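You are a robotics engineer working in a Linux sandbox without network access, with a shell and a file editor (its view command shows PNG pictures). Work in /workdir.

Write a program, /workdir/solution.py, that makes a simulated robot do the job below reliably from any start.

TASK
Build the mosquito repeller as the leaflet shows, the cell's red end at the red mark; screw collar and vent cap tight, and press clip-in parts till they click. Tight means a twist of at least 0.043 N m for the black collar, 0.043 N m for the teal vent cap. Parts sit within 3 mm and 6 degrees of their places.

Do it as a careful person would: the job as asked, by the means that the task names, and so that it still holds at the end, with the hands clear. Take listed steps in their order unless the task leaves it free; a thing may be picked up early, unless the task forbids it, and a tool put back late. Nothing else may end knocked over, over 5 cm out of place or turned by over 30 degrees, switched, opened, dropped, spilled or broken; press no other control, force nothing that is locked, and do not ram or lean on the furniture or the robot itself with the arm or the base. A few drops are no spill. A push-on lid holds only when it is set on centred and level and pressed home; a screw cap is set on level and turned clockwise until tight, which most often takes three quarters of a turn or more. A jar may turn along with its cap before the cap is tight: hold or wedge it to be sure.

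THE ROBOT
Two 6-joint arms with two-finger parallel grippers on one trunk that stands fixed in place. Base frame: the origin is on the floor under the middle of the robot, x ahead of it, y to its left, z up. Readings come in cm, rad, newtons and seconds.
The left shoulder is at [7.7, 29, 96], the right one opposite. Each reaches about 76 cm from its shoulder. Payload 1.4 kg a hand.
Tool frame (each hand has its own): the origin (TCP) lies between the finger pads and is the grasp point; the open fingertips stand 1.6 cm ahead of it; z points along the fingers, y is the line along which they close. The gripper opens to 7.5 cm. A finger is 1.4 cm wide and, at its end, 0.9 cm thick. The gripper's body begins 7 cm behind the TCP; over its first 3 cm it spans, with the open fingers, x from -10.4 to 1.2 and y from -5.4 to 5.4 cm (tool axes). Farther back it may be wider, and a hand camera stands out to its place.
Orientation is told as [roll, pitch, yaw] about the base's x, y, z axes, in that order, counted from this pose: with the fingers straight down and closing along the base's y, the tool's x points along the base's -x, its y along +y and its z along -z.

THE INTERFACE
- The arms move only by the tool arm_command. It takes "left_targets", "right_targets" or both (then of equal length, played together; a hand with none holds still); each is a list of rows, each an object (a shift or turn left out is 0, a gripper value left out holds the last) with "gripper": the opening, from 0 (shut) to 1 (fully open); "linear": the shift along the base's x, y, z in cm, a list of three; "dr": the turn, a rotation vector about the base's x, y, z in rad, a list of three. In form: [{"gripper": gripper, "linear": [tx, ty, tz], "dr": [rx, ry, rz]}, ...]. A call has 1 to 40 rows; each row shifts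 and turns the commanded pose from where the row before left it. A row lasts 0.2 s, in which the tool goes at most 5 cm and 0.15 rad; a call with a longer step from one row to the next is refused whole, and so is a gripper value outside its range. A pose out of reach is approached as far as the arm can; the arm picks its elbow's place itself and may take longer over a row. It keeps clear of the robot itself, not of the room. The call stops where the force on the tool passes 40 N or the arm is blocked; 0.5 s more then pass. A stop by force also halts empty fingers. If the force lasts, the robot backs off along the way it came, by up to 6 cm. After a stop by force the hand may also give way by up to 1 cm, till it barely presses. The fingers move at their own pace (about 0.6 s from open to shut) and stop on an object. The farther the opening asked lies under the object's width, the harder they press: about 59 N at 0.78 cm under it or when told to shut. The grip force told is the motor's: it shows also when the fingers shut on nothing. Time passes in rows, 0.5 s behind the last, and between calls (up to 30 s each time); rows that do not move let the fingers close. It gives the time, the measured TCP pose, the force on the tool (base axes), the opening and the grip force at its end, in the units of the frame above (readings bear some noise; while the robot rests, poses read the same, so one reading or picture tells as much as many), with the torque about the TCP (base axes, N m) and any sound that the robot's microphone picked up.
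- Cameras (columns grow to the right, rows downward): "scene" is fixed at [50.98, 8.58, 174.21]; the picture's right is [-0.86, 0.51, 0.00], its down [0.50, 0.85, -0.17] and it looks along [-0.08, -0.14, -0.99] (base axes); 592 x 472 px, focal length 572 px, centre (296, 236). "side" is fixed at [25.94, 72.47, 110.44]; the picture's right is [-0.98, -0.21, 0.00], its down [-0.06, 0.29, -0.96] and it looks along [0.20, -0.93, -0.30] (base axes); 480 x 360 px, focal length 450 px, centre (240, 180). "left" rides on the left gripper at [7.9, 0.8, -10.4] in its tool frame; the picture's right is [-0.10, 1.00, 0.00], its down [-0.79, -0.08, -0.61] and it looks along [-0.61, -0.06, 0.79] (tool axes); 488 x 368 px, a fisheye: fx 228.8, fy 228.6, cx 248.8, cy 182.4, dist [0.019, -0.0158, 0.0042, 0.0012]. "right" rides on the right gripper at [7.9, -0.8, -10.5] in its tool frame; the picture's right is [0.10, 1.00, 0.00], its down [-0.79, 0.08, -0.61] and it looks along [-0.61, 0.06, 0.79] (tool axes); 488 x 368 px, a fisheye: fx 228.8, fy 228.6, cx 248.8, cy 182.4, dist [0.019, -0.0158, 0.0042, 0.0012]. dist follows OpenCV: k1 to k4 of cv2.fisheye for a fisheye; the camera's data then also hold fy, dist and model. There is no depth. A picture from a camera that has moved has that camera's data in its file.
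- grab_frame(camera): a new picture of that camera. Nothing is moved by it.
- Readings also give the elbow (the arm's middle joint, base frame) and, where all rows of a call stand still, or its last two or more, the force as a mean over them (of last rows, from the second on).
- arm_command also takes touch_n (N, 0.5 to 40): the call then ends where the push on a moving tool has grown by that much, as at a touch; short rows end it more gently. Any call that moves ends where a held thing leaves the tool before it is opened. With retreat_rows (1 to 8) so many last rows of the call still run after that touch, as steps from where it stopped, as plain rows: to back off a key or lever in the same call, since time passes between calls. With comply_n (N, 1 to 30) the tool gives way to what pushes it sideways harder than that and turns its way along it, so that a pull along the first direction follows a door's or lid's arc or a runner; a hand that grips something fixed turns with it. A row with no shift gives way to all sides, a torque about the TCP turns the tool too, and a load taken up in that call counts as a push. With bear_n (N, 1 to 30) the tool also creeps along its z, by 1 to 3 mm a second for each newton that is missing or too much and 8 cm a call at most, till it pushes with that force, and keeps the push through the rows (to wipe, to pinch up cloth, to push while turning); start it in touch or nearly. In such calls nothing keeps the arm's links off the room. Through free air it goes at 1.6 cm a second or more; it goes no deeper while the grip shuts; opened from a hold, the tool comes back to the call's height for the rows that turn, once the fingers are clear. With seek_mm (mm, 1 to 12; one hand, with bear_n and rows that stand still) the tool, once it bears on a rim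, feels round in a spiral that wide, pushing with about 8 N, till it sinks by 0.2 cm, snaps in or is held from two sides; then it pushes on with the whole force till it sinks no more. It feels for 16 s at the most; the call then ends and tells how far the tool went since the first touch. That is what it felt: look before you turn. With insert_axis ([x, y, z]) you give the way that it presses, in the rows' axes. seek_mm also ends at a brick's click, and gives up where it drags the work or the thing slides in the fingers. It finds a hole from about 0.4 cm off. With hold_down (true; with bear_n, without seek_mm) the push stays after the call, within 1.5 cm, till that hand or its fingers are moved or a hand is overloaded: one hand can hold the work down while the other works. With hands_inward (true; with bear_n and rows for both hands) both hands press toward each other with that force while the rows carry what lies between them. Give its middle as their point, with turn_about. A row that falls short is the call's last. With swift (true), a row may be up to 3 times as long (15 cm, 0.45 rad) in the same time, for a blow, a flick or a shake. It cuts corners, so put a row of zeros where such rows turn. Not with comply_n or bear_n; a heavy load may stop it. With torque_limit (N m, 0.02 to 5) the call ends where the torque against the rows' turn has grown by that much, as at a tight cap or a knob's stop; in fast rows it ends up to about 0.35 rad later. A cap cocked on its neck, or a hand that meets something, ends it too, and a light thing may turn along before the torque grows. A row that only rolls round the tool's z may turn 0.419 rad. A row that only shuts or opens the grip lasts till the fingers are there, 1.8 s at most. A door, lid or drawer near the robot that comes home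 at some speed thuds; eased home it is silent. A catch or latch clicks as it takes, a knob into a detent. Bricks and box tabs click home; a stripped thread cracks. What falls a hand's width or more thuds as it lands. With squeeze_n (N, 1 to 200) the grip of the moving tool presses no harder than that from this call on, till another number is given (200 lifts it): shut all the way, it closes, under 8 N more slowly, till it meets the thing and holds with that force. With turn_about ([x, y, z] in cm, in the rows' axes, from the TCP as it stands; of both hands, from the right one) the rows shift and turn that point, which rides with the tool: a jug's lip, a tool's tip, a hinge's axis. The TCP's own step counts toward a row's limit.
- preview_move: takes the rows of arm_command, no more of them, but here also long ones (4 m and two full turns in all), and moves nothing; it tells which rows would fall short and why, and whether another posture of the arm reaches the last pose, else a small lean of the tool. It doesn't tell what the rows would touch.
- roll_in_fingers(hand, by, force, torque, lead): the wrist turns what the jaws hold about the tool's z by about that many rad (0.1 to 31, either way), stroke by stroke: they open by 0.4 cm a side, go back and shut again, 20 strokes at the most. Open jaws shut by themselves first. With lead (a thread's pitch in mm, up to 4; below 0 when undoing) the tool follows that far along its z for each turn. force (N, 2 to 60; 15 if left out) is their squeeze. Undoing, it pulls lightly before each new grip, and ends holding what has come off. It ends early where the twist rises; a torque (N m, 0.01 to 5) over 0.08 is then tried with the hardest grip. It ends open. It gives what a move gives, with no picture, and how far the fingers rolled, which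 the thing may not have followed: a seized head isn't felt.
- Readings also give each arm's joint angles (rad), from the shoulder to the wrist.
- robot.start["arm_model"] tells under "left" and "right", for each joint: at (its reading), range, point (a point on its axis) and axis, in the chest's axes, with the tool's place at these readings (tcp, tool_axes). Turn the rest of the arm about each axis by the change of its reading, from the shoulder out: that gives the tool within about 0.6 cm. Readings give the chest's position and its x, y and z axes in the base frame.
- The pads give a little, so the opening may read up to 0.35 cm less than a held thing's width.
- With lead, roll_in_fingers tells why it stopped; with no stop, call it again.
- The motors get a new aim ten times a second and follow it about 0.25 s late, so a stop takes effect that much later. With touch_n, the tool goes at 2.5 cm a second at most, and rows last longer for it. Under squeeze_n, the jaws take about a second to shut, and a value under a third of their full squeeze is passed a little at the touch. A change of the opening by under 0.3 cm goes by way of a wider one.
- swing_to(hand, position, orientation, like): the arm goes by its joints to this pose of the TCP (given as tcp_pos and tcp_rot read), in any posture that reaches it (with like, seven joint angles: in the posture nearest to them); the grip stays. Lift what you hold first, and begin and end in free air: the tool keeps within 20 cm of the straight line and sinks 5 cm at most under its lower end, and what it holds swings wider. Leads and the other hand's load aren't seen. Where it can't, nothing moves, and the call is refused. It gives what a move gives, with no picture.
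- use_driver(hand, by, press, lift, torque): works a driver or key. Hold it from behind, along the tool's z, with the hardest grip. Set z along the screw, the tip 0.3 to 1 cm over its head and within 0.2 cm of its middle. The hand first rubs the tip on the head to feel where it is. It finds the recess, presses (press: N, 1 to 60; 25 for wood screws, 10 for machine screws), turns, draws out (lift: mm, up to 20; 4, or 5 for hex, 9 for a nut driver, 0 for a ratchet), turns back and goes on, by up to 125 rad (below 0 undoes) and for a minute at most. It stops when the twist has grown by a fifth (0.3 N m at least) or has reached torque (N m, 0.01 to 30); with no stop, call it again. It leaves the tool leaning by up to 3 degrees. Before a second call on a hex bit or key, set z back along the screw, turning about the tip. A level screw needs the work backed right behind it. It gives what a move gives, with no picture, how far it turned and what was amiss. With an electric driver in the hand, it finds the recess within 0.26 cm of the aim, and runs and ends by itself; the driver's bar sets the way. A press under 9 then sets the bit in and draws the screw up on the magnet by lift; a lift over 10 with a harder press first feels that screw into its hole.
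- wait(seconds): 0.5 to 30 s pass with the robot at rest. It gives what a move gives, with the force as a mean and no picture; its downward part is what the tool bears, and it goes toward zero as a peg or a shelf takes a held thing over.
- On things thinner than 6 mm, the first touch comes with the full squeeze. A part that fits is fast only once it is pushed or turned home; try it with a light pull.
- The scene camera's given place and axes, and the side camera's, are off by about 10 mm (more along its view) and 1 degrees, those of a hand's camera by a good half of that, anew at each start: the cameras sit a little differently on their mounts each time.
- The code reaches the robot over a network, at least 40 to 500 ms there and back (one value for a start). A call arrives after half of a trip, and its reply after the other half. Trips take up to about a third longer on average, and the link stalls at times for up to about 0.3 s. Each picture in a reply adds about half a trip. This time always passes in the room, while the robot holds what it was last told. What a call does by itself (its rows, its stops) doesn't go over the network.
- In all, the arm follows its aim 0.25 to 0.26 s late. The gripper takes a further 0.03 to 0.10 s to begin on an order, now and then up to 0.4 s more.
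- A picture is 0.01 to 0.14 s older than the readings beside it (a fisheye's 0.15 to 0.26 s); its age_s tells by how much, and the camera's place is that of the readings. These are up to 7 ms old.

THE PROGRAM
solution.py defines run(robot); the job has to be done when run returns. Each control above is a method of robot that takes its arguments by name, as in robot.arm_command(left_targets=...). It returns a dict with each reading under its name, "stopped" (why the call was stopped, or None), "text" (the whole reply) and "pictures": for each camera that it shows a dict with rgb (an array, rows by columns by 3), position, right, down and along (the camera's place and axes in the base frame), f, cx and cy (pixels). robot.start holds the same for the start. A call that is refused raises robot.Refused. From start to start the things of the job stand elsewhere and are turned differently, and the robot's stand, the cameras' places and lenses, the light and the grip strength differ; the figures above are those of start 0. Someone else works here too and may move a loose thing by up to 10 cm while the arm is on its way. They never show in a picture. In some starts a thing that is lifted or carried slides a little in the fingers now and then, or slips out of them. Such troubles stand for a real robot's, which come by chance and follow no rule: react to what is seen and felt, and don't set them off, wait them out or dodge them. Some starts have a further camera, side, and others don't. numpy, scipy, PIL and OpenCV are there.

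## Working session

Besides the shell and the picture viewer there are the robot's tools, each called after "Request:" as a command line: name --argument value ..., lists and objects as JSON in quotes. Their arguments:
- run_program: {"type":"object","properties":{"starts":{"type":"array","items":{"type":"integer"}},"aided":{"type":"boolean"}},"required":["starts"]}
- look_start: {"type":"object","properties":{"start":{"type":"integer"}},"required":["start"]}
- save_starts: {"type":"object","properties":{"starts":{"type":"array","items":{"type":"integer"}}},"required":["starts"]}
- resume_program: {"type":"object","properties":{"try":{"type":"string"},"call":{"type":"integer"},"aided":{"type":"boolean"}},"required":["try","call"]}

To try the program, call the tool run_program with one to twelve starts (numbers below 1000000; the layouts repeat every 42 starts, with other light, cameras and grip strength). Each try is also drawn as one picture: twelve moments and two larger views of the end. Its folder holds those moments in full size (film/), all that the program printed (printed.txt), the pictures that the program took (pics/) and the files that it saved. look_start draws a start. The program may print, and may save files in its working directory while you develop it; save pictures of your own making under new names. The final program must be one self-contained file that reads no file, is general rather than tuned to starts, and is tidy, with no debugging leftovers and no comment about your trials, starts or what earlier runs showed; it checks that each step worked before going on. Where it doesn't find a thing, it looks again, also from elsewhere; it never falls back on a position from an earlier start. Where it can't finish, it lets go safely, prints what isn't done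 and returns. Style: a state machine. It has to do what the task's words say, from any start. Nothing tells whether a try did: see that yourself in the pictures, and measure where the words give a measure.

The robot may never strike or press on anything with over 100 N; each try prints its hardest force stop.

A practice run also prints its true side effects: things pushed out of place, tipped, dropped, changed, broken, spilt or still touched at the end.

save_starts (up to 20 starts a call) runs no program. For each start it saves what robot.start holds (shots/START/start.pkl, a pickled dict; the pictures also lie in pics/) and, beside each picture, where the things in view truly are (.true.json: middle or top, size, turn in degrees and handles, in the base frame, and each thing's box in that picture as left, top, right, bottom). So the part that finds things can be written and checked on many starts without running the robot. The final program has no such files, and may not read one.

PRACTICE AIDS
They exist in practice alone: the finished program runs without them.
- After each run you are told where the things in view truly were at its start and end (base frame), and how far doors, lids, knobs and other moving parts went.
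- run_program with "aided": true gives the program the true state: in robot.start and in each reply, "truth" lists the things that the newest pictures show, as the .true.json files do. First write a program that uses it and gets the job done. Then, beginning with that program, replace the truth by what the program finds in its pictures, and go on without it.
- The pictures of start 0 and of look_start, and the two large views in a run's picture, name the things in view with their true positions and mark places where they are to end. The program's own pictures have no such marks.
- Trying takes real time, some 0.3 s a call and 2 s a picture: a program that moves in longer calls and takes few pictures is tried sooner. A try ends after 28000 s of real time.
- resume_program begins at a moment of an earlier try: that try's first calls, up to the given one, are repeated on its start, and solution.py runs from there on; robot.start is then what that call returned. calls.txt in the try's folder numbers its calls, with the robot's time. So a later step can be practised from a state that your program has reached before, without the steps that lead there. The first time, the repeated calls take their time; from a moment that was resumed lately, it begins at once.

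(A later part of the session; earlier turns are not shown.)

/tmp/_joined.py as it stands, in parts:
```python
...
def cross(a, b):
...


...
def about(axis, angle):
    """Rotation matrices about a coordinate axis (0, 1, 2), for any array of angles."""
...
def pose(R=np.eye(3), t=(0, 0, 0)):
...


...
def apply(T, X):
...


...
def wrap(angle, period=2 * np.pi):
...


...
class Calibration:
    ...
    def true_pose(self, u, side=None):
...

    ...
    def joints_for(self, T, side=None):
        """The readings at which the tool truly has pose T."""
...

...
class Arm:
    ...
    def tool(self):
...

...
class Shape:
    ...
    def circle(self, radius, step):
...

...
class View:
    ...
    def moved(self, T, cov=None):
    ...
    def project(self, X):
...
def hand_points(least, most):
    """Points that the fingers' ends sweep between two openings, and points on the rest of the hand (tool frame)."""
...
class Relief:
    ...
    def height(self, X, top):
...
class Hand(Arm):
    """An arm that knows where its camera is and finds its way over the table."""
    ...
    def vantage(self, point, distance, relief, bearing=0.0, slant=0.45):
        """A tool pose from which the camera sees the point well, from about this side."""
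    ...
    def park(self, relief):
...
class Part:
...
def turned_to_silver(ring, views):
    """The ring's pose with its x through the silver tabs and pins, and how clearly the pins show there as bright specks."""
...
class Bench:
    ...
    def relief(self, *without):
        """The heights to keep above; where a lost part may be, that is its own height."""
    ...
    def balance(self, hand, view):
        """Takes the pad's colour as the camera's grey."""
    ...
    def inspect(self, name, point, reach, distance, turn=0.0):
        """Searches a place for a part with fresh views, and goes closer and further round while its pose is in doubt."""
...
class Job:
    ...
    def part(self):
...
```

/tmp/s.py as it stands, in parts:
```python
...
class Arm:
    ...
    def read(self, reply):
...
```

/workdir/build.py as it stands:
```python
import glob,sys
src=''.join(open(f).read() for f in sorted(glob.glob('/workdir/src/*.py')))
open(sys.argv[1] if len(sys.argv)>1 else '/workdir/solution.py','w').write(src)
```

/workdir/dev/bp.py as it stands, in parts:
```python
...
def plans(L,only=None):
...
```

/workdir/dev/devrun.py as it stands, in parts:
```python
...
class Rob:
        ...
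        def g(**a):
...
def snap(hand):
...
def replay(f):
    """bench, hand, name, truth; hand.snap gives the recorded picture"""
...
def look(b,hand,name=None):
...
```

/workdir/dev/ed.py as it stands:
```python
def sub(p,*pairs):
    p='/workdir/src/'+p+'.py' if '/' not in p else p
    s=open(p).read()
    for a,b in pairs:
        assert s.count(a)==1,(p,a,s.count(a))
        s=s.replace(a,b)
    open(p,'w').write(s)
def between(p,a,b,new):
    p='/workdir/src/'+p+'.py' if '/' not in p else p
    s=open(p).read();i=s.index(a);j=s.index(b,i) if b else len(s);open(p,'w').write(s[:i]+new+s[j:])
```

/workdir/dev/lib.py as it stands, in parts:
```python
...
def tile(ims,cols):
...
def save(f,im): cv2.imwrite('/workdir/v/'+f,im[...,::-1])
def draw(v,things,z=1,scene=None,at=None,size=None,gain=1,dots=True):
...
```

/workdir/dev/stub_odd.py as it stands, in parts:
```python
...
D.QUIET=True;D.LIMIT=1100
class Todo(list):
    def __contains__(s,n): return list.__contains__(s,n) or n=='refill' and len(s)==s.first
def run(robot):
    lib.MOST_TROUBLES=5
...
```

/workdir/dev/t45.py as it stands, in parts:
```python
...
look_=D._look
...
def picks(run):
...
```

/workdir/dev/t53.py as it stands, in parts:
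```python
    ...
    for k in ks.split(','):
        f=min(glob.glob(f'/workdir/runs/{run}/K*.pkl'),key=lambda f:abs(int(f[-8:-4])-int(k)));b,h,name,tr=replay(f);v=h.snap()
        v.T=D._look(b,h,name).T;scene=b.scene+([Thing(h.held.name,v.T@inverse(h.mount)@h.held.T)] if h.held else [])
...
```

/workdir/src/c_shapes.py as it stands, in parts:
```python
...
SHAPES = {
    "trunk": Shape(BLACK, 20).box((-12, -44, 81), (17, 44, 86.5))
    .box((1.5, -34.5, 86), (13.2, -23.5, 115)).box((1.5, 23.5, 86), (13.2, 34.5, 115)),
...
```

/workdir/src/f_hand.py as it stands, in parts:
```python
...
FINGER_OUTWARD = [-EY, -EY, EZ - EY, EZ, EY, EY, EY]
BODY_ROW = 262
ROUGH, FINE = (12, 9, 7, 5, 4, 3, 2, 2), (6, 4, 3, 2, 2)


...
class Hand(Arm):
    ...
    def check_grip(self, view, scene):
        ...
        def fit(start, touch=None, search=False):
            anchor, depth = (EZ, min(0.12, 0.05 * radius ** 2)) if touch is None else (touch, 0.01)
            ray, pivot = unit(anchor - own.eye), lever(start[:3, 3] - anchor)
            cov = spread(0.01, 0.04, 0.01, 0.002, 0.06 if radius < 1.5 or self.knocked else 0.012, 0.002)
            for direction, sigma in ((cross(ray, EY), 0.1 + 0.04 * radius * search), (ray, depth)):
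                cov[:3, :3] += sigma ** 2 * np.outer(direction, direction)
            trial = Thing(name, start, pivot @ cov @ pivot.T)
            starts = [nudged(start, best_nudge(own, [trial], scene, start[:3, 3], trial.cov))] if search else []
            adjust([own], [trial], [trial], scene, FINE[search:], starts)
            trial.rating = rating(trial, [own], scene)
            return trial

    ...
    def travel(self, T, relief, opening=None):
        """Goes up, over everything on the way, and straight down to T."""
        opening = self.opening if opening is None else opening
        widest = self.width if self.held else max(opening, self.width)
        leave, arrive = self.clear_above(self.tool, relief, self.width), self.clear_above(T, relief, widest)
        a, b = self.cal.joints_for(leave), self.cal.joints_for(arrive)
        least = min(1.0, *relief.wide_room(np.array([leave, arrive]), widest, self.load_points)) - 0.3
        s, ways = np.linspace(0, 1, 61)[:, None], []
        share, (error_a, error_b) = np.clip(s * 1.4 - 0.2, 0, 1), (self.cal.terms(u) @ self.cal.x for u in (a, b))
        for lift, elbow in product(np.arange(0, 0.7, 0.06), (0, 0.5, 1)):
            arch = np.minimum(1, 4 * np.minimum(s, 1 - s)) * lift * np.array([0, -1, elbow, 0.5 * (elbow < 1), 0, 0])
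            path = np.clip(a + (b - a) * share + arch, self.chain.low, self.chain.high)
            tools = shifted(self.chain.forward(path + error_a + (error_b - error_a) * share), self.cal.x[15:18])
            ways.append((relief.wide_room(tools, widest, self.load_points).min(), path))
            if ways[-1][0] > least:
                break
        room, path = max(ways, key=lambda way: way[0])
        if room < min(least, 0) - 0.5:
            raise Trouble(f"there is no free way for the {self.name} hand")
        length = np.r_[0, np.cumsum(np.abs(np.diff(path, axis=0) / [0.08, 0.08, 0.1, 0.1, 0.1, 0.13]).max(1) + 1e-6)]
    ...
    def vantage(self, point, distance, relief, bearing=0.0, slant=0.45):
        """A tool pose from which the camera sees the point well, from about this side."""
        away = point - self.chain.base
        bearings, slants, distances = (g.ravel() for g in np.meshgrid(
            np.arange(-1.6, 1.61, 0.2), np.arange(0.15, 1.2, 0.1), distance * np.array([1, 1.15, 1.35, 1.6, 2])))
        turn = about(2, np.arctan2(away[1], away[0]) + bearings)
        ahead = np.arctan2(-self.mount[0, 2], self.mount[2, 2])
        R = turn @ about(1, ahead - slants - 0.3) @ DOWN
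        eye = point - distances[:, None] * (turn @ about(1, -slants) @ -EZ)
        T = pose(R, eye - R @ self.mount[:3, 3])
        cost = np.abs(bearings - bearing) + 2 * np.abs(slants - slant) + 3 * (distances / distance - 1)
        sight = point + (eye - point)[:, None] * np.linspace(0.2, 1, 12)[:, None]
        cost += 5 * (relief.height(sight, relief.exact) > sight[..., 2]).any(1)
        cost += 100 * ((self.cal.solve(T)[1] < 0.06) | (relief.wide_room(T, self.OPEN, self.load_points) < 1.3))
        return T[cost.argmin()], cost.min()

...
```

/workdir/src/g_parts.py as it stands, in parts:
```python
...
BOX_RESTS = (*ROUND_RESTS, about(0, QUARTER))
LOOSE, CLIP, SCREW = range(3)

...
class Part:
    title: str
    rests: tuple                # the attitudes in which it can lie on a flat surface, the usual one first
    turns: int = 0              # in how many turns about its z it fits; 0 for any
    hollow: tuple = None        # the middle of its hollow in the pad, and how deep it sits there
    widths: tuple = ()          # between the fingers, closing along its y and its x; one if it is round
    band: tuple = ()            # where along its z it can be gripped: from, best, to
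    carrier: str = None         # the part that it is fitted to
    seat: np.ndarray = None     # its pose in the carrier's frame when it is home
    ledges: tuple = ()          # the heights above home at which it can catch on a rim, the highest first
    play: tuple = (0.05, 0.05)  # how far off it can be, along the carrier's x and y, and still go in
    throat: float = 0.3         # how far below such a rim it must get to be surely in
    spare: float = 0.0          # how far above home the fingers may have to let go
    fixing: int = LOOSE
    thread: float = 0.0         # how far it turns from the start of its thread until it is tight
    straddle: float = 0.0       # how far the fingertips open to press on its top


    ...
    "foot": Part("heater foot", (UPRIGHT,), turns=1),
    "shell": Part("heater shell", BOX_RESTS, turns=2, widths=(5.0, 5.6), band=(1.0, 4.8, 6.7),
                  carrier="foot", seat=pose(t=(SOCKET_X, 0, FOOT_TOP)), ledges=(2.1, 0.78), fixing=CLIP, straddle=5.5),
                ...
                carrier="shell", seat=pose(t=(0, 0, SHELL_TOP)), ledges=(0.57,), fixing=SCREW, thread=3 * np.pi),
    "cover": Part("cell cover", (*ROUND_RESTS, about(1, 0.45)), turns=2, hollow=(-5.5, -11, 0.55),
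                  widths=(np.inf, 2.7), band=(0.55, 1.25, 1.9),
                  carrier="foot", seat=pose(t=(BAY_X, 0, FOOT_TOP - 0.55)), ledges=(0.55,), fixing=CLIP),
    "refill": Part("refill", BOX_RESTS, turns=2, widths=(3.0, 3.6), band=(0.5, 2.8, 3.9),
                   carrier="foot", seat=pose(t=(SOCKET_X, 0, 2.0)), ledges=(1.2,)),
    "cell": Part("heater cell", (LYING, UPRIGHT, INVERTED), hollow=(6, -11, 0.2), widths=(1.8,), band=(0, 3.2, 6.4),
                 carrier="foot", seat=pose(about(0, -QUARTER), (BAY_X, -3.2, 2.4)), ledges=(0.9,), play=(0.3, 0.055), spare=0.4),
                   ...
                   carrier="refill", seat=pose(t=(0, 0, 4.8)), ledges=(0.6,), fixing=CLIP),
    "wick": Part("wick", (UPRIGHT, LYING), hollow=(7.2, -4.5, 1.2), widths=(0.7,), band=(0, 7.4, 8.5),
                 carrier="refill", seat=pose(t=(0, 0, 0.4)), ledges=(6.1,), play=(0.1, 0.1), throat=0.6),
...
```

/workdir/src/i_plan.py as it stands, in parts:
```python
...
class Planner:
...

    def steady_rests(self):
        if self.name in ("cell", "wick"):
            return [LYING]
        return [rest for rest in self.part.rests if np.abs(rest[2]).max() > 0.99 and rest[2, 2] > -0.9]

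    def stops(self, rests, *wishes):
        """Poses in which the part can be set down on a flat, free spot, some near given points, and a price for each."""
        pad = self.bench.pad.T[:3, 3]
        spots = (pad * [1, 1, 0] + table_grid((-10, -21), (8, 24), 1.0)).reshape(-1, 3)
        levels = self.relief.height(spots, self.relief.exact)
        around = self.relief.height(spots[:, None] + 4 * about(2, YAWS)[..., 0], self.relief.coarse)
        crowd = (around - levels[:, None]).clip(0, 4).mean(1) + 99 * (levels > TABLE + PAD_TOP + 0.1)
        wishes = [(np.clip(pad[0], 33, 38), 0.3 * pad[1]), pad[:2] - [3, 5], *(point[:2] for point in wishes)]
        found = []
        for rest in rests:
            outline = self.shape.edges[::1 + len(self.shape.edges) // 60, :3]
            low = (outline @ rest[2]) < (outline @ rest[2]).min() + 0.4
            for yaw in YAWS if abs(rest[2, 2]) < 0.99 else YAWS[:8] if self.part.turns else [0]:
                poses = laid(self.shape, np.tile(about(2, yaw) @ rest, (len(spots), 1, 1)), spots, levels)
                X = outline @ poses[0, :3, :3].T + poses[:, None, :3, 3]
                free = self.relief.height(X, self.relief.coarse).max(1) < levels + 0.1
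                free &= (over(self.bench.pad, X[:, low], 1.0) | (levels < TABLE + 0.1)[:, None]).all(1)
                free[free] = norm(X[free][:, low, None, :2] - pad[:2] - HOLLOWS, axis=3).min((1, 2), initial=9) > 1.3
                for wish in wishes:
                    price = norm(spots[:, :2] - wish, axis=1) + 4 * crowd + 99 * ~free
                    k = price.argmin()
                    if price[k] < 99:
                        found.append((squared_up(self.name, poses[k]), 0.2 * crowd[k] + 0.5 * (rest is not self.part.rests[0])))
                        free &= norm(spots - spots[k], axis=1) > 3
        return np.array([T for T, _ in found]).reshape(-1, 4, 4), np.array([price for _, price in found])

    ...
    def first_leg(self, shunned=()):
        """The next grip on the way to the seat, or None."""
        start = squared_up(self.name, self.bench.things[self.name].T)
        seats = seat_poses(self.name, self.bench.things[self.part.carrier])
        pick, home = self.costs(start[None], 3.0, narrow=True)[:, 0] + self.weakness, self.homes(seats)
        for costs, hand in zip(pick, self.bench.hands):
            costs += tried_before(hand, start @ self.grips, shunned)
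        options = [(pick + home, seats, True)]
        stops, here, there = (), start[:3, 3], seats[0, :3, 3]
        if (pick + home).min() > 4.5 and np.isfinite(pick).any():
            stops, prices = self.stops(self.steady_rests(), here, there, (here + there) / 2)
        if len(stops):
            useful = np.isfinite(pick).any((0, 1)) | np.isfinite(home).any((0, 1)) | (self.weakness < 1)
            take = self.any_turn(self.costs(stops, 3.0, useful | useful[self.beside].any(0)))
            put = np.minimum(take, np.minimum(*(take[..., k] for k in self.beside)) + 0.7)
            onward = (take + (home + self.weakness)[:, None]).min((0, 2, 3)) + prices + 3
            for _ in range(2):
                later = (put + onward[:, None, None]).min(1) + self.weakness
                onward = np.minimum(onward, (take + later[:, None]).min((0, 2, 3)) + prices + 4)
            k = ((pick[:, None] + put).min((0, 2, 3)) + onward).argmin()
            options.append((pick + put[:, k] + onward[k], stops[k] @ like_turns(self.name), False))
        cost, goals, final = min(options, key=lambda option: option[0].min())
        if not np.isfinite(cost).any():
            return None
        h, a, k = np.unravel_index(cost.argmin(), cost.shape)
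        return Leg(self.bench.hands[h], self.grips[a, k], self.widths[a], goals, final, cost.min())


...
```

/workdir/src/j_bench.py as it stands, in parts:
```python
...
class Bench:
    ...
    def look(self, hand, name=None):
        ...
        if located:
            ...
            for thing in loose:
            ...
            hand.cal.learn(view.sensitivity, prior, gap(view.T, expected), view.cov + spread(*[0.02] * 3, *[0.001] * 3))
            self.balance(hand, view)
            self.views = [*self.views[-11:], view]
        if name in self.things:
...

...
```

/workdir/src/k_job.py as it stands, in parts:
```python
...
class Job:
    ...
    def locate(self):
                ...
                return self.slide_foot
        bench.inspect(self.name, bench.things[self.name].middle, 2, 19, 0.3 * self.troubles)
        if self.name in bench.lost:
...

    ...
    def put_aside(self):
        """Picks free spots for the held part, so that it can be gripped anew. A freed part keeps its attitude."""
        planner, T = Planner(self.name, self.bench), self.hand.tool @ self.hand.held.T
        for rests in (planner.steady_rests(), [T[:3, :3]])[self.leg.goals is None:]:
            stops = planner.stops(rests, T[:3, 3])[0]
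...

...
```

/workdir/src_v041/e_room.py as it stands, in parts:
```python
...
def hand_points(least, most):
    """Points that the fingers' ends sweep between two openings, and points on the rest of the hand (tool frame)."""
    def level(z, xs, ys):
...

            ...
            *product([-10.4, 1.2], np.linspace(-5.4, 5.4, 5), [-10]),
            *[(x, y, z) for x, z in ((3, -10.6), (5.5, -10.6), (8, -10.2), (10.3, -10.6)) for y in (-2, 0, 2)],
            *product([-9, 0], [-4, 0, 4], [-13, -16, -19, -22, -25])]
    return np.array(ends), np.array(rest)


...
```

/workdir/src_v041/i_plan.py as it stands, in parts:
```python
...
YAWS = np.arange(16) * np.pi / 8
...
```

```bash
cd /workdir/dev; export OMP_NUM_THREADS=1; cat > _t.py <<'E'
from devrun import *
import devrun as D
tr=Hand.travel
def travel(h,T,relief,opening=None):
    try: tr(h,T,relief,opening)
    except Trouble as e:
        print(e,h.name,'from',h.tool[:3,3].round(1),h.u.round(2),'to',T[:3,3].round(1),h.cal.joints_for(T).round(2))
        for X in (h.tool,T):
            pts=np.vstack(hand_points(7.5,7.5));W=apply(X,pts);r_=W[:,2]-relief.height(W,relief.coarse);k=r_.argmin();print('  room',r_[k].round(1),pts[k].round(1),W[k].round(1))
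        a,b_=h.u,h.cal.joints_for(T)
        for s in np.linspace(0,1,9):
            X=h.cal.true_pose(a+(b_-a)*s);W=apply(X,pts);r_=W[:,2]-relief.height(W,relief.coarse);k=r_.argmin();print('    ',s,r_[k].round(1),pts[k].round(1),W[k].round(1))
        return
    print('ok')
Hand.travel=travel
Hand.follow=lambda *a,**k:None
for run,n in (('042_start733',96),('042_start745',30),('042_start748',30)):
    f=max(f for f in glob.glob(f'/workdir/runs/{run}/K*.pkl') if int(f[-8:-4])<=n)
    b,hand,name,truth=replay(f);print(f,hand.name,name)
    hand.park(b.relief())
    nm={'733':'ring','745':'lens','748':'cover'}[run[-3:]]
    p=b.things[nm].middle if nm in b.things else b.lost[nm];print(nm,p)
    for bearing,slant in SIDES[0]:
        T,c=hand.vantage(p,19,b.relief(),bearing,slant);print('cost',c);hand.travel(T,b.relief())
E
python3 _t.py 2>&1 | cut -c1-200
```

```text
/workdir/runs/042_start733/K0096.pkl right None
ok
ring [ 20.56 -10.31  76.39]
cost 0.2000000000000004
ok
cost 1.1500000000000008
there is no free way for the right hand right from [19.4 -9.7 91.9] [ 0.8   0.05  0.46 -0.45  0.01 -1.04] to [ 20.1 -15.3  89.6] [ 0.77 -0.23  0.79 -0.7   0.2   0.77]
  room 3.8 [ 0.  -4.6  1.6] [ 18.1 -14.1  90.3]
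  room 1.4 [0.6 3.8 1.6] [ 16.3 -15.2  87.9]
     0.0 3.8 [ 0.  -4.6  1.6] [ 18.1 -14.1  90.3]
     0.125 3.5 [ 0.6 -4.6  1.6] [ 18.  -15.2  90. ]
     0.25 3.8 [0.6 3.8 1.6] [17.2 -8.  90.3]
     0.375 3.6 [0.6 3.8 1.6] [16.3 -9.3 90.1]
     0.5 -14.6 [ 10.3  -2.  -10.6] [ 11.2 -22.6 100.4]
     0.625 -15.5 [ 10.3  -2.  -10.6] [ 13.3 -25.1  99.5]
     0.75 -16.3 [ 10.3   0.  -10.6] [ 14.1 -25.9  98.7]
     0.875 2.0 [0.6 3.8 1.6] [ 15.7 -14.3  88.5]
     1.0 1.4 [0.6 3.8 1.6] [ 16.3 -15.2  87.9]
/workdir/runs/042_start745/K0030.pkl right None
ok
lens [ 19.85 -15.32  75.8 ]
cost 0.40000000000000036
ok
cost 1.5500000000000007
there is no free way for the right hand right from [ 21.4 -14.3  83.4] [ 0.71  0.21  0.68 -0.79  0.06 -0.47] to [ 18.6 -17.8  89.6] [ 0.92 -0.27  0.82 -0.63  0.06  0.52]
  room 6.1 [-1.2 -3.8  0.8] [ 23.3 -17.8  82.5]
  room 1.5 [0.6 3.8 1.6] [ 14.8 -17.7  88. ]
     0.0 6.1 [-1.2 -3.8  0.8] [ 23.3 -17.8  82.5]
     0.125 7.0 [-1.2 -4.2  0.8] [ 23.5 -18.3  83.4]
     0.25 -2.6 [0.  4.6 1.6] [ 18.  -11.2  83.9]
     0.375 -17.9 [ 10.3  -2.  -10.6] [ 13.7 -23.7  97.1]
     0.5 -17.4 [ 10.3  -2.  -10.6] [ 14.4 -25.3  97.6]
     0.625 -17.1 [  8.    2.  -10.2] [ 13.3 -22.5  97.9]
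     0.75 -16.7 [  8.    2.  -10.2] [ 13.8 -23.9  98.3]
     0.875 -16.0 [ 10.3   2.  -10.6] [ 13.8 -27.4  99. ]
     1.0 1.5 [0.6 3.8 1.6] [ 14.8 -17.7  88. ]
/workdir/runs/042_start748/K0030.pkl right None
ok
cover [ 23.01 -24.29  76.2 ]
cost 0.2000000000000004
ok
cost 0.7000000000000007
there is no free way for the right hand right from [ 23.6 -24.1  84.3] [ 0.22 -0.19  0.99 -0.9  -0.06 -0.7 ] to [ 23.3 -23.1  84.2] [ 0.5  -0.08  0.92 -0.87 -0.01  0.42]
  room 4.9 [0.6 4.2 1.6] [ 25.2 -20.2  82.7]
  room 2.9 [ 0.6  6.  -5.2] [ 18.1 -20.   89.4]
     0.0 4.9 [0.6 4.2 1.6] [ 25.2 -20.2  82.7]
     0.125 -20.9 [ 10.3  -2.  -10.6] [ 12.1 -22.4  94.1]
     0.25 -21.0 [  8.   -2.  -10.2] [ 14.2 -24.6  94. ]
     0.375 -20.9 [  8.    0.  -10.2] [ 14.3 -24.   94.1]
     0.5 -20.8 [  8.    2.  -10.2] [ 14.  -23.4  94.2]
     0.625 -20.7 [  8.    2.  -10.2] [ 14.3 -24.8  94.3]
     0.75 -20.3 [ 10.3   2.  -10.6] [ 12.9 -27.4  94.7]
     0.875 -20.2 [ 10.3   2.  -10.6] [ 14.  -28.9  94.8]
     1.0 2.9 [ 0.6  6.  -5.2] [ 18.1 -20.   89.4]
```

```bash
cd /workdir/dev; export OMP_NUM_THREADS=1; cat > _e.py <<'E'
from ed import *
sub('f_hand',("""        for lift, elbow in product(np.arange(0, 0.7, 0.06), (0, 0.5, 1)):
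            arch = np.minimum(1, 4 * np.minimum(s, 1 - s)) * lift * np.array([0, -1, elbow, 0.5 * (elbow < 1), 0, 0])
""","""        for size, detour in product(np.arange(0, 0.7, 0.06), DETOURS):
            arch = np.minimum(1, 5 * np.minimum(s, 1 - s)) * size * np.array([0, *detour, 0, 0])
"""),("""BODY_ROW = 262
""","""BODY_ROW = 262
DETOURS = ((-1, 0, 0.5), (-1, 0.5, 0.5), (-1, 1, 0), (0, -1, 1), (1, -1.6, 0.6))    # shoulder, elbow, wrist: up or outwards
"""))
E
python3 _e.py; python3 _t.py 2>&1 | cut -c1-200; ls ../runs/042_start745/K*; cat > _u.py <<'E'
from devrun import *
ims=[]
for f in ('042_start733/K0088','042_start745/K0045','042_start745/K0048'):
    run,k=f.split('/');f=max(g for g in glob.glob(f'/workdir/runs/{run}/K*.pkl') if int(g[-8:-4])<=int(k[1:]))
    b,hand,name,truth=replay(f);v=hand.snap();print(f,name)
    ims.append(draw(v,[t for t in b.scene if t.name in PARTS],1.3))
save('a.png',tile(ims,3))
E
python3 _u.py
```

```text
/workdir/runs/042_start733/K0096.pkl right None
ok
ring [ 20.56 -10.31  76.39]
cost 0.2000000000000004
ok
cost 1.1500000000000008
ok
/workdir/runs/042_start745/K0030.pkl right None
ok
lens [ 19.85 -15.32  75.8 ]
cost 0.40000000000000036
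ok
cost 1.5500000000000007
ok
/workdir/runs/042_start748/K0030.pkl right None
ok
cover [ 23.01 -24.29  76.2 ]
cost 0.2000000000000004
ok
cost 0.7000000000000007
ok
../runs/042_start745/K0004.pkl
../runs/042_start745/K0007.pkl
../runs/042_start745/K0010.pkl
../runs/042_start745/K0013.pkl
../runs/042_start745/K0017.pkl
../runs/042_start745/K0020.pkl
../runs/042_start745/K0023.pkl
../runs/042_start745/K0026.pkl
../runs/042_start745/K0030.pkl
../runs/042_start745/K0035.pkl
../runs/042_start745/K0040.pkl
../runs/042_start745/K0045.pkl
../runs/042_start745/K0048.pkl
../runs/042_start745/K0053.pkl
/workdir/runs/042_start733/K0088.pkl ring
/workdir/runs/042_start745/K0045.pkl None
/workdir/runs/042_start745/K0048.pkl None
```

View /workdir/v/a.png

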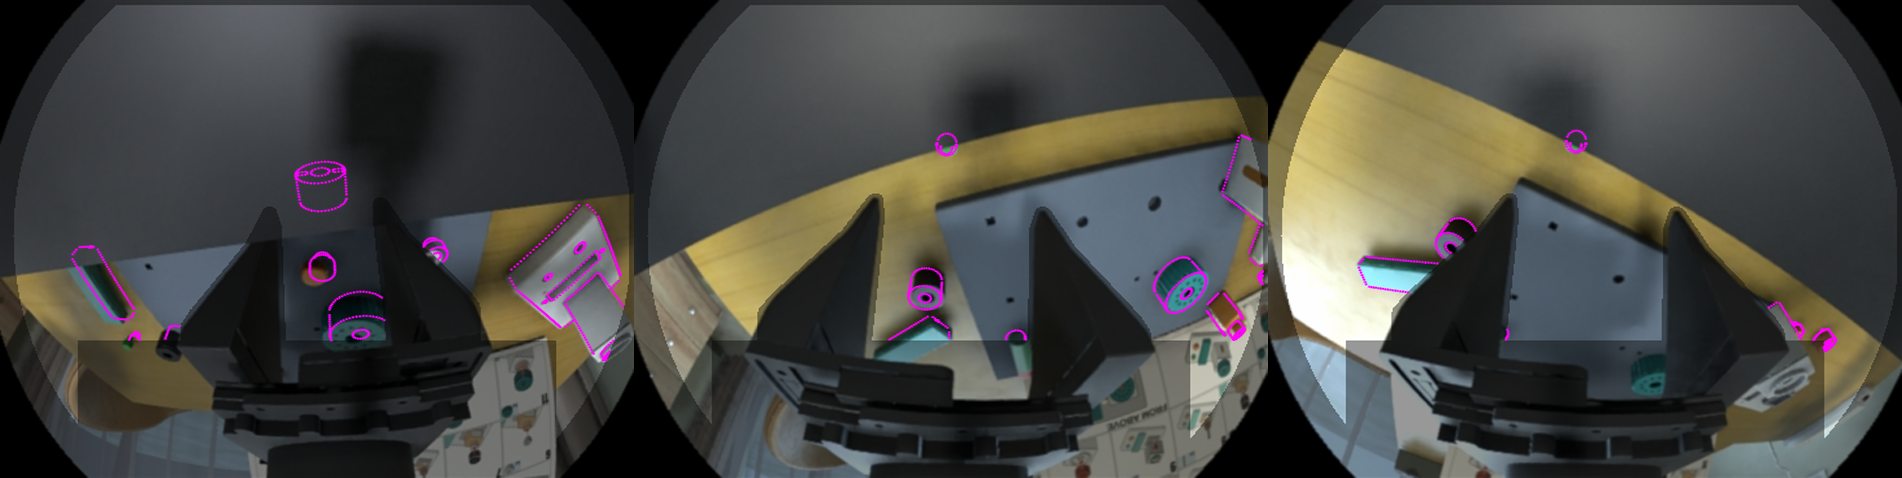

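```bash
cd /workdir/dev; export OMP_NUM_THREADS=1; cat > _u.py <<'E'
from devrun import *
ims=[]
for f in ('042_start733/K0088','042_start745/K0045','042_start745/K0048'):
    run,k=f.split('/');f=max(g for g in glob.glob(f'/workdir/runs/{run}/K*.pkl') if int(g[-8:-4])<=int(k[1:]))
    b,hand,name,truth=replay(f);v=b.look(hand) if 0 else hand.snap();print(f,name,v.eye,b.pad.middle,truth['pad']['centre'],hand.cal.x[15:18])
    im=draw(v,[],1.3)
    for x,z,c in ((17,86.5,(255,0,0)),(17,81,(0,255,0)),(15,86.5,(255,255,0))):
        for y in np.arange(-40,30,.5):
            cv2.circle(im,tuple(np.round(v.project([x,y,z])*1.3).astype(int)),1,c,-1)
    ims.append(im)
save('a.png',tile(ims,3))
E
python3 _u.py
```

```text
/workdir/runs/042_start733/K0088.pkl ring [12.25 -9.08 91.96] [ 34.  -13.   75.7] [33.8, -12.5, 75.7] [ 0.81 -0.34 -0.17]
/workdir/runs/042_start745/K0045.pkl None [ 15.44 -13.53  94.16] [35.  -3.  75.7] [33.8, -2.5, 75.7] [ 1.56  0.18 -0.35]
/workdir/runs/042_start745/K0048.pkl None [ 15.5  -16.97  94.18] [35.  -3.  75.7] [33.8, -2.5, 75.7] [ 1.62 -0.01 -0.23]
```

View /workdir/v/a.png

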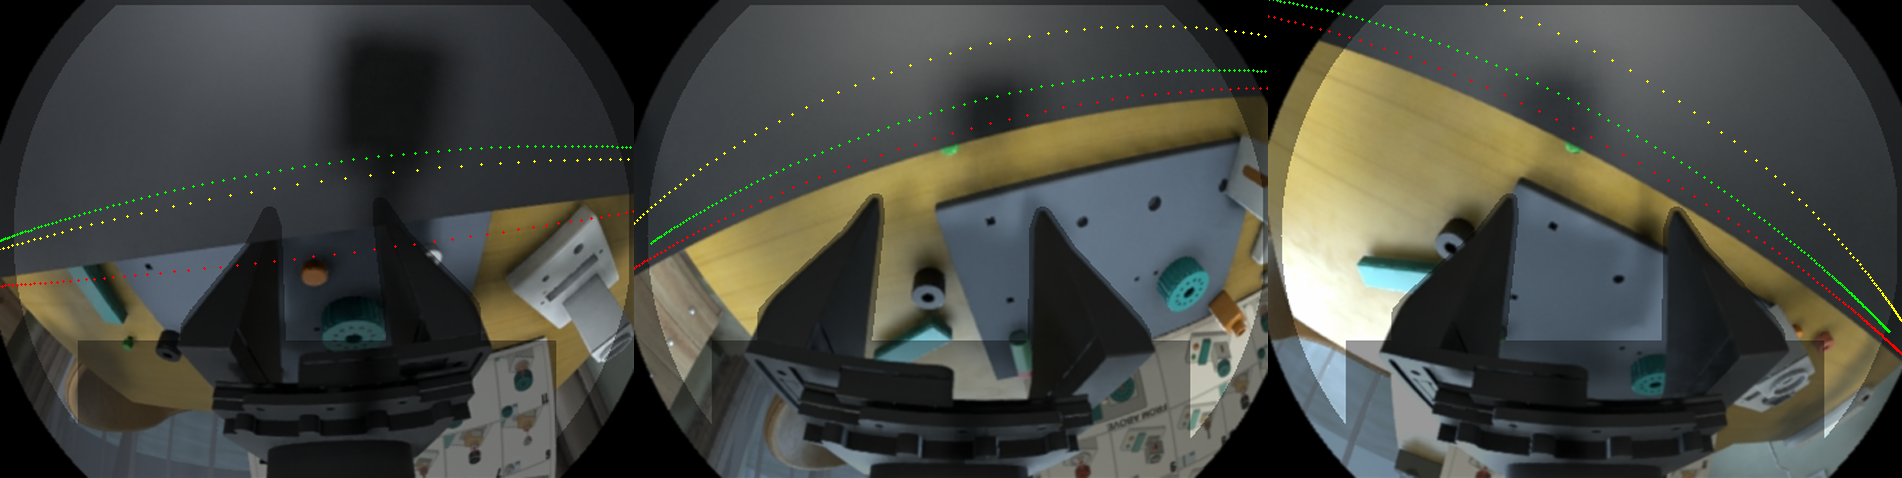

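```bash
cd /workdir/dev; export OMP_NUM_THREADS=1; cat > _e.py <<'E'
from ed import *
sub('e_room',("""            *[(x, y, z) for x, z in ((3, -10.6), (5.5, -10.6), (8, -10.2), (10.3, -10.6)) for y in (-2, 0, 2)],
""","""            *[(x, y, z) for x, z in ((3, -10.6), (5.5, -10.6), (8, -10.2), (10.3, -10.6)) for y in (-2, 0, 2)],
            *np.outer([0.55, 0.75], [7.9, 0, -10.4]),
"""),("""and points on the rest of the hand (tool frame).""","""and points on the rest of the hand and its line of sight."""))
sub('f_hand',("""        sight = point + (eye - point)[:, None] * np.linspace(0.2, 1, 12)[:, None]
        cost += 5 * (relief.height(sight, relief.exact) > sight[..., 2]).any(1)
""","""        for shares, top in ((np.linspace(0.2, 0.4, 4), relief.exact), (np.linspace(0.45, 1, 12), relief.coarse)):
            sight = point + (eye - point)[:, None] * shares[:, None]
            cost += 5 * (relief.height(sight, top) > sight[..., 2]).any(1)
"""))
sub('j_bench',("""            self.balance(hand, view)
""","""            self.things["trunk"].T = pose(t=hand.cal.x[15:18] * [1, 1, 0])
            self.balance(hand, view)
"""))
sub('c_shapes',("(17, 44, 86.5)","(16.5, 44, 86.5)"))
sub('g_parts',("""Part("cell cover", (*ROUND_RESTS, about(1, 0.45)), turns=2, hollow=(-5.5, -11, 0.55),
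                  widths=(np.inf, 2.7), band=(0.55, 1.25, 1.9),""","""Part("cell cover", (*BOX_RESTS, about(1, 0.45)), (UPRIGHT, about(0, 1.4), about(1, 0.85)), turns=2,
                  hollow=(-5.5, -11, 0.55), widths=(np.inf, 2.7), band=(0.55, 1.25, 1.9),"""),
("""    turns: int = 0  ""","""    stops: tuple = ROUND_RESTS[:2]      # those in which it may be set down on its way
    turns: int = 0  """),
('Part("heater shell", BOX_RESTS, ','Part("heater shell", BOX_RESTS, BOX_STOPS, '),
('Part("refill", BOX_RESTS, ','Part("refill", BOX_RESTS, BOX_STOPS, '),
('(LYING, UPRIGHT, INVERTED), hollow','(LYING, UPRIGHT, INVERTED), (LYING,), hollow'),
('Part("wick", (UPRIGHT, LYING), ','Part("wick", (UPRIGHT, LYING), (LYING,), '),
("""LOOSE, CLIP""","""BOX_STOPS = (UPRIGHT, LYING, about(0, QUARTER))
LOOSE, CLIP"""))
between('i_plan',"    def steady_rests(self):","    def stops(self","")
sub('i_plan',("self.steady_rests()","self.part.stops"),
("spots[:, None] + 4 * about(2, YAWS)[..., 0], self.relief.coarse)","spots[:, None] + max(4, 1.4 * self.shape.radius) * about(2, YAWS)[..., 0], self.relief.coarse)"),
("0.5 * (rest is not self.part.rests[0])","0.5 * (rest is not rests[0])"))
sub('k_job',("(planner.steady_rests(), [T[:3, :3]])[self.leg.goals is None:]","(self.part.stops, [T[:3, :3]])[self.leg.goals is None and self.grips < 2:]"),
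("A freed part keeps its attitude.","A freed part keeps its attitude at first."),
("bench.inspect(self.name, bench.things[self.name].middle, 2, 19,","bench.inspect(self.name, bench.things[self.name].middle, max(2, SHAPES[self.name].radius), 19,"))
E
python3 _e.py; grep -n "def between" -A8 ed.py; sed -n 95,110p ../src/i_plan.py; cat t45.py; cat bp.py; grep -l ring ../runs/042*/log.txt
```

```text
8:def between(p,a,b,new):
9-    p='/workdir/src/'+p+'.py' if '/' not in p else p
10-    s=open(p).read();i=s.index(a);j=s.index(b,i) if b else len(s);open(p,'w').write(s[:i]+new+s[j:])
    def costs(self, poses, lift, kinds=True, narrow=False, upright=2):
        """For part poses: the cost of each grip with each hand; infinite where it can't be done."""
        tool_z, tool_y = (np.einsum("pi,aki->pak", poses[:, 2, :3], self.grips[..., :3, k]) for k in (2, 1))
        high = (poses @ [0, 0, self.part.band[1], 1])[:, 2, None, None] > TABLE + 4
        likely = (np.abs(tool_y) < (0.75 if narrow else 0.3)) & (-tool_z > np.where(high, 0.1, 0.45)) & kinds
        cost = np.full((len(self.bench.hands), *likely.shape), np.inf, np.float32)
        for width in set(self.widths) - {np.inf}:
            at = np.nonzero(likely & (self.widths == width)[:, None])
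            T = poses[at[0]] @ self.grips[at[1:]]
            reach = np.array([np.minimum(hand.cal.solve(T)[1], hand.cal.solve(shifted(T, lift * EZ))[1])
                              for hand in self.bench.hands])
            price, open_ = np.full(len(T), np.inf), reach.max(0) > 0.05
            for gap, tight, extra in ((1.6, False, 0), (0.7, False, 0.5), (0.5, True, 1.5))[:1 + narrow + (narrow and self.bold)]:
                room = self.room(T[open_], width, gap, tight)
                price[open_] = np.where(room > 0.03, extra + 3 * np.maximum(0.3 - room, 0), np.inf)
                open_ &= np.isinf(price)
"""pick benchmark: errors (mm; along hand x, y, z) of the last look before the grip, of 'taken', and of the first looks in hand"""
import sys;sys.path.insert(0,'/workdir/dev')
from devrun import *
import devrun as D
from multiprocessing import Pool
look_=D._look
def err(b,h,W,name,tr):
    ref=min((r for r in('foot','pad') if r in b.things and r in tr),key=lambda r:norm(b.things[r].middle-W[:3,3]))
    if name not in tr: return np.full(3,np.nan)
    e=apply(W,SHAPES[name].middle)-b.things[ref].middle-tr[name]['centre']+tr[ref]['centre'];x=unit(h.tool[:3,0]*[1,1,0])
    return 10*np.array([e@x,e@np.cross(x,EZ),e[2]])
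def picks(run):
    ks=sorted(glob.glob(f'/workdir/runs/{run}/K*.pkl'));num=lambda f:int(f[-8:-4]);out=[]
    lines=open(f'/workdir/runs/{run}/log.txt').read().splitlines()
    for i,l in enumerate(lines):
        if l.startswith('PICK'):
            w=l.split();n=int(w[1][1:]);end=next((int(m.split()[1][1:]) for m in lines[i+1:] if m.startswith(('PICK','CAUGHT','PRESS','RELEASE','SCREW','RECOVER'))),9999)
            out.append((run,n,w[2],w[4],[k for k in ks if n<num(k)<=end][:5]))
    return out
def one(p):
    run,n,name,kind,ks=p;o=dict(run=run,n=n,name=name,kind=kind,pre=[],held=[]);last=None
    for k in ks:
        b,h,nm,tr=replay(k)
        try:
            if h.held:
                if last is not None: h.taken,h.touch,h.held=last
                else: t0=h.taken
                look_(b,h,nm);last=h.taken,h.touch,h.held
                if not o['held']: o['taken']=err(b,h,h.tool@t0,name,tr)
                o['held'].append((int(k[-8:-4]),err(b,h,h.tool@h.held.T,name,tr),h.held.rating,np.degrees(angle_between(h.held.T[:3,2],t0[:3,2]))))
            elif last is None and nm==name:
                look_(b,h,nm);o['pre'].append((int(k[-8:-4]),err(b,h,b.things[name].T,name,tr),b.things[name].rating))
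            else: break
        except Trouble: break
    return o
if __name__=='__main__':
    tag=sys.argv[1];names=sys.argv[2].split(',') if sys.argv[2]!='all' else STEPS
    runs=[os.path.basename(d) for a in sys.argv[3:] for d in sorted(glob.glob(f'/workdir/runs/{a}*'))]
    ps=[p for r in runs for p in picks(r) if p[2] in names]
    with Pool(2) as pool: R=pool.map(one,ps,4)
    pickle.dump(R,open(f'/tmp/{tag}.pkl','wb'))
    for name in names:
        rs=[r for r in R if r['name']==name];fin=[r for r in rs if r['held'] and r['kind']=='final']
        if not fin: continue
        med=lambda v:f1(np.nanmedian(v,0))+'+-'+f1(np.nanpercentile(np.abs(v-np.nanmedian(v,0)),80,0))
        print(name,len(rs),'pre',med(np.array([r['pre'][-1][1] for r in rs if r['pre']])),'taken',med(np.array([r['taken'] for r in fin])),'held',med(np.array([r['held'][-1][1] for r in fin])))
        for r in rs:
            if r['pre'] and norm(r['pre'][-1][1][:2])>2.5 or r['held'] and r['kind']=='final' and (norm(r['held'][-1][1][:2])>2.2 or r['held'][-1][3]>12):
                print('   ',r['run'][:3]+r['run'][9:],r['n'],r['kind'][0],*[f'#{n}{f1(e)}{q:.1f}' for n,e,q in r['pre'][-1:]],'|',f1(r['taken']) if r['held'] else '',*[f'#{n}{f1(e)}{q:.1f}/{t:.0f}' for n,e,q,t in r['held'][-1:]])
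"""plans for odd parts"""
from bi import *
import devrun as D
Bench.search=D._search
def world(L):
    f=f'/workdir/cache/w{L}.pk'
    if not os.path.exists(f):
        c,b,tr=survey(L)
        for n in PARTS:
            if n in c and abs(tr[n]['tilt'])>4 and len(views(c,n))>1: p=true_at(b,tr,n);b.views=views(c,n)[:4];b.search(n,table_grid(p[:2]-2,p[:2]+2,.3))
        pickle.dump({n:(t.T,t.level,t.snug) for n,t in b.things.items() if n in PARTS},open(f,'wb'))
    c,b=load(L)
    for n,(T,level,snug) in pickle.load(open(f,'rb')).items(): b.place(Thing(n,T,level=level));b.things[n].snug=snug
    b.lost={}
    run=next(r for r in sorted(glob.glob('/workdir/runs/0[34]*'),reverse=True) if int(r.split('start')[1])%42==L and len(glob.glob(r+'/K*'))>7 and r[14:17] in('037','038','041'))
    b.hands=D.replay(sorted(glob.glob(run+'/K*'))[7])[0].hands;return b,truth_of(L)
def plans(L,only=None):
    b,tr=world(L);out=[]
    for k in range(2):
        leg=better_place(b)
        if leg: b.things['foot'].T=leg.goals
    for n in STEPS:
        odd=abs(tr[n]['tilt']-90*(n=='cell'))>4;o=[];t0=time.time()
        if n not in b.things: out.append(n+' LOST');continue
        for k in range(6 if odd or only else 0):
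            t=b.things[n];kind='';leg=Planner(n,b).first_leg()
            if not leg: leg=Planner(n,b,bold=True).first_leg();kind='BOLD '
            if not leg: leg=freeing_leg(n,b);kind='FREE '
            if not leg: o.append('NONE');break
            tool=squared_up(n,t.T)@leg.grip
            o.append(f'{kind}t{tilt(t):.0f} {leg.hand.name[0]} {np.degrees(np.arccos(min(1,-tool[2,2]))):.0f}/{np.degrees(np.arcsin(tool[2,1])):.0f} c{leg.cost:.1f}')
            if leg.final or leg.goals is None: break
            b.place(Thing(n,leg.goals[0],level=True))
        if o and (odd or len(o)>1 or o[0][0]!='t'): out.append(n+': '+' > '.join(o))
        carrier=b.things[PARTS[n].carrier];base=carrier.base or carrier
        b.place(Thing(n,inverse(base.T)@seat_poses(n,carrier)[0],base=base))
    print('P',L,'; '.join(out),flush=True)
if __name__=='__main__':
    for L in [int(a) for a in sys.argv[2:]] or [2,3,4,5,6,7,8,9,11,13,14,15,18,19,21,23,24,25,26,27,29,31,32,34][int(sys.argv[1])::2]: plans(L)
../runs/042_start723/log.txt
../runs/042_start733/log.txt
```

```bash
cd /workdir/dev; export OMP_NUM_THREADS=1; cat > t60.py <<'E'
"""ring yaw in hand"""
from t45 import *
def yaw(T): return np.degrees(np.arctan2(T[1,0],T[0,0]))
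def one(p):
    run,n,name,kind,ks=p;last=None;o=[]
    for k in ks:
        b,h,nm,tr=replay(k)
        if not h.held: continue
        if last is not None: h.taken,h.touch,h.held=last
        try: look_(b,h,nm)
        except Trouble: break
        last=h.taken,h.touch,h.held
        e=lambda T:wrap(yaw(h.tool@T)-yaw(b.things['foot'].T)-tr['ring']['yaw']+tr['foot']['yaw'],180)
        o.append((e(h.taken),e(h.held.T),yaw(h.tool@turned_to_silver(h.held,[h.snap().moved(h.mount)])[0])-yaw(h.tool@h.held.T)))
    return run,n,o
if __name__=='__main__':
    runs=[os.path.basename(d) for a in sys.argv[1:] for d in sorted(glob.glob(f'/workdir/runs/{a}*'))]
    ps=[p for r in runs for p in picks(r) if p[2]=='ring' and p[3]=='final']
    with Pool(2) as pool: R=pool.map(one,ps,1)
    for run,n,o in R: print(run,n,*[f'{a:.1f}/{b:.1f}/{wrap(c,180):.1f}' for a,b,c in o])
E
cat > _e.py <<'E'
from ed import *
sub('f_hand',("""            for direction, sigma in ((cross(ray, EY)""","""            cov[3:, 3:] += np.outer(start[:3, 2], start[:3, 2]) * (0.06 if name == "ring" else 0) ** 2
            for direction, sigma in ((cross(ray, EY)"""))
E
python3 _e.py; time python3 t60.py 037 038 041 042; (python3 bp.py 0 24 34 40 5 > /tmp/o1 &  python3 bp.py 0 19 31 26 9 >/tmp/o2; wait; cat /tmp/o1 /tmp/o2)
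```

```text
P 24 cover: t180 r 20/-0 c17.2 > t80 l 30/-0 c7.2 > t0 l 0/0 c1.6; cap: t24 l 24/-17 c1.0
P 34 cover: FREE t26 r 11/11 c1.3
P 19 ring: FREE t90 l 20/-0 c0.7
P 31 lens: BOLD t180 l 25/0 c19.3 > t90 r 30/-0 c8.2 > t0 l 0/0 c1.1
P 26 ring: BOLD t90 l 22/-20 c50.4
P 9 button: FREE t180 l 0/-0 c0.4; ring: t30 l 30/-17 c1.6; cap: t24 l 24/-22 c1.3multiprocessing.pool.RemoteTraceback: 
"""
Traceback (most recent call last):
  File "/workdir/dev/t60.py", line 10, in one
    try: look_(b,h,nm)
         ~~~~~^^^^^^^^
  File "/tmp/_joined.py", line 1800, in look
    hand.check_grip(view, self.scene)
    ~~~~~~~~~~~~~~~^^^^^^^^^^^^^^^^^^
  File "/tmp/_joined.py", line 1062, in check_grip
    plain, searched = (fit(self.taken, self.touch, search) for search in (False, True))
    ^^^^^^^^^^^^^^^
  File "/tmp/_joined.py", line 1062, in <genexpr>
    plain, searched = (fit(self.taken, self.touch, search) for search in (False, True))
                       ~~~^^^^^^^^^^^^^^^^^^^^^^^^^^^^^^^^
  File "/tmp/_joined.py", line 1052, in fit
    cov = spread(0.01, 0.04, 0.01, 0.002, 0.06 if radius < 1.5 or self.knocked else 0.012, 0.002)
                                                                  ^^^^^^^^^^^^
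AttributeError: 'Hand' object has no attribute 'knocked'
"""

The above exception was the direct cause of the following exception:

Traceback (most recent call last):
  File "/workdir/dev/t60.py", line 19, in <module>
    with Pool(2) as pool: R=pool.map(one,ps,1)
                            ~~~~~~~~^^^^^^^^^^
AttributeError: 'Hand' object has no attribute 'knocked'

real	0m4.148s
user	0m6.177s
sys	0m0.296s
Traceback (most recent call last):
  File "/workdir/dev/bp.py", line 39, in <module>
    for L in [int(a) for a in sys.argv[2:]] or [2,3,4,5,6,7,8,9,11,13,14,15,18,19,21,23,24,25,26,27,29,31,32,34][int(sys.argv[1])::2]: plans(L)
                                                                                                                                       ~~~~~^^^
  File "/workdir/dev/bp.py", line 18, in plans
    b,tr=world(L);out=[]
         ~~~~~^^^
  File "/workdir/dev/bp.py", line 8, in world
    c,b,tr=survey(L)
           ~~~~~~^^^
  File "/workdir/dev/bm.py", line 24, in survey
    c,b=load(L);b.views=views(c,'survey');tr=truth_of(L);centre=b.pad.T[:3,3];o=[];t0=time.time()
        ~~~~^^^
  File "/workdir/dev/bm.py", line 6, in load
    c=pickle.load(open(f'/workdir/cache/{L}.pkl','rb'));b=Bench.__new__(Bench)
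                  ~~~~^^^^^^^^^^^^^^^^^^^^^^^^^^^^^^^^
FileNotFoundError: [Errno 2] No such file or directory: '/workdir/cache/40.pkl'
```

```bash
cd /workdir/dev; export OMP_NUM_THREADS=1; sed -i 's/        if not h.held: continue/        if not h.held: continue\n        h.knocked=False/' t60.py; time python3 t60.py 037 038 041 042 2>&1 | tail -30; ls ../cache/
```

```text
038_start505 1024 -1.5/-1.5/-2.5 -0.9/-0.7/-2.5 -1.8/-1.2/-2.5
038_start521 895 -1.8/-0.6/0.0 -2.1/0.5/0.0 -1.9/-0.3/0.0
038_start533 1055 0.3/-1.0/5.0 0.8/-0.9/5.0 1.0/-0.8/5.0
038_start534 943 -0.8/-0.9/0.0 -1.0/-1.2/0.0 -0.9/-1.6/2.5
042_start723 200 4.9/-0.1/0.0 4.9/0.2/0.0 5.3/0.4/0.0
042_start723 458
042_start723 475 1.9/0.4/0.0 1.9/0.4/0.0 2.0/0.6/0.0
0.pkl
1.pkl
10.pkl
11.pkl
12.pkl
13.pkl
14.pkl
15.pkl
16.pkl
17.pkl
18.pkl
19.pkl
2.pkl
20.pkl
21.pkl
22.pkl
23.pkl
24.pkl
25.pkl
26.pkl
27.pkl
28.pkl
29.pkl
3.pkl
30.pkl
31.pkl
32.pkl
33.pkl
34.pkl
4.pkl
5.pkl
6.pkl
7.pkl
8.pkl
9.pkl
w11.pk
w13.pk
w14.pk
w15.pk
w18.pk
w19.pk
w2.pk
w21.pk
w23.pk
w24.pk
w25.pk
w26.pk
w27.pk
w29.pk
w3.pk
w31.pk
w32.pk
w34.pk
w4.pk
w5.pk
w6.pk
w7.pk
w8.pk
w9.pk
real	0m10.556s
user	0m18.677s
sys	0m0.386s
```

```bash
cd /workdir/dev; export OMP_NUM_THREADS=1; cat >> devrun.py <<'E'
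class Todo(list):
    def __contains__(s,n): return list.__contains__(s,n) or n=='refill' and len(s)==s.first
E
python3 - <<'E'
s=open('stub_odd.py').read()
s=s.replace("""class Todo(list):
    def __contains__(s,n): return list.__contains__(s,n) or n=='refill' and len(s)==s.first
""","")
open('stub_odd.py','w').write(s)
E
cp stub_odd.py ../solution.py; cd ..; python3 build.py /tmp/s.py && python3 dev/lint.py /tmp/s.py; cp -r src src_v043; cd dev; cat > _b.py <<'E'
from bp import *
for L in range(35):
    try: plans(L,True)
    except Exception as e: print(L,repr(e))
E
(nice -n 19 python3 _b.py > /tmp/plans.txt 2>&1 &)
```

```text
undefined set()
once []
attrs {'from_rotvec', 'Refused', 'integers', 'as_euler', 'grab_frame', 'from_euler', 'permutation', 'swing_to', 'arm_command', 'wait', 'as_matrix', 'setter', 'as_rotvec', 'default_rng', 'from_matrix'}
stored once []
```

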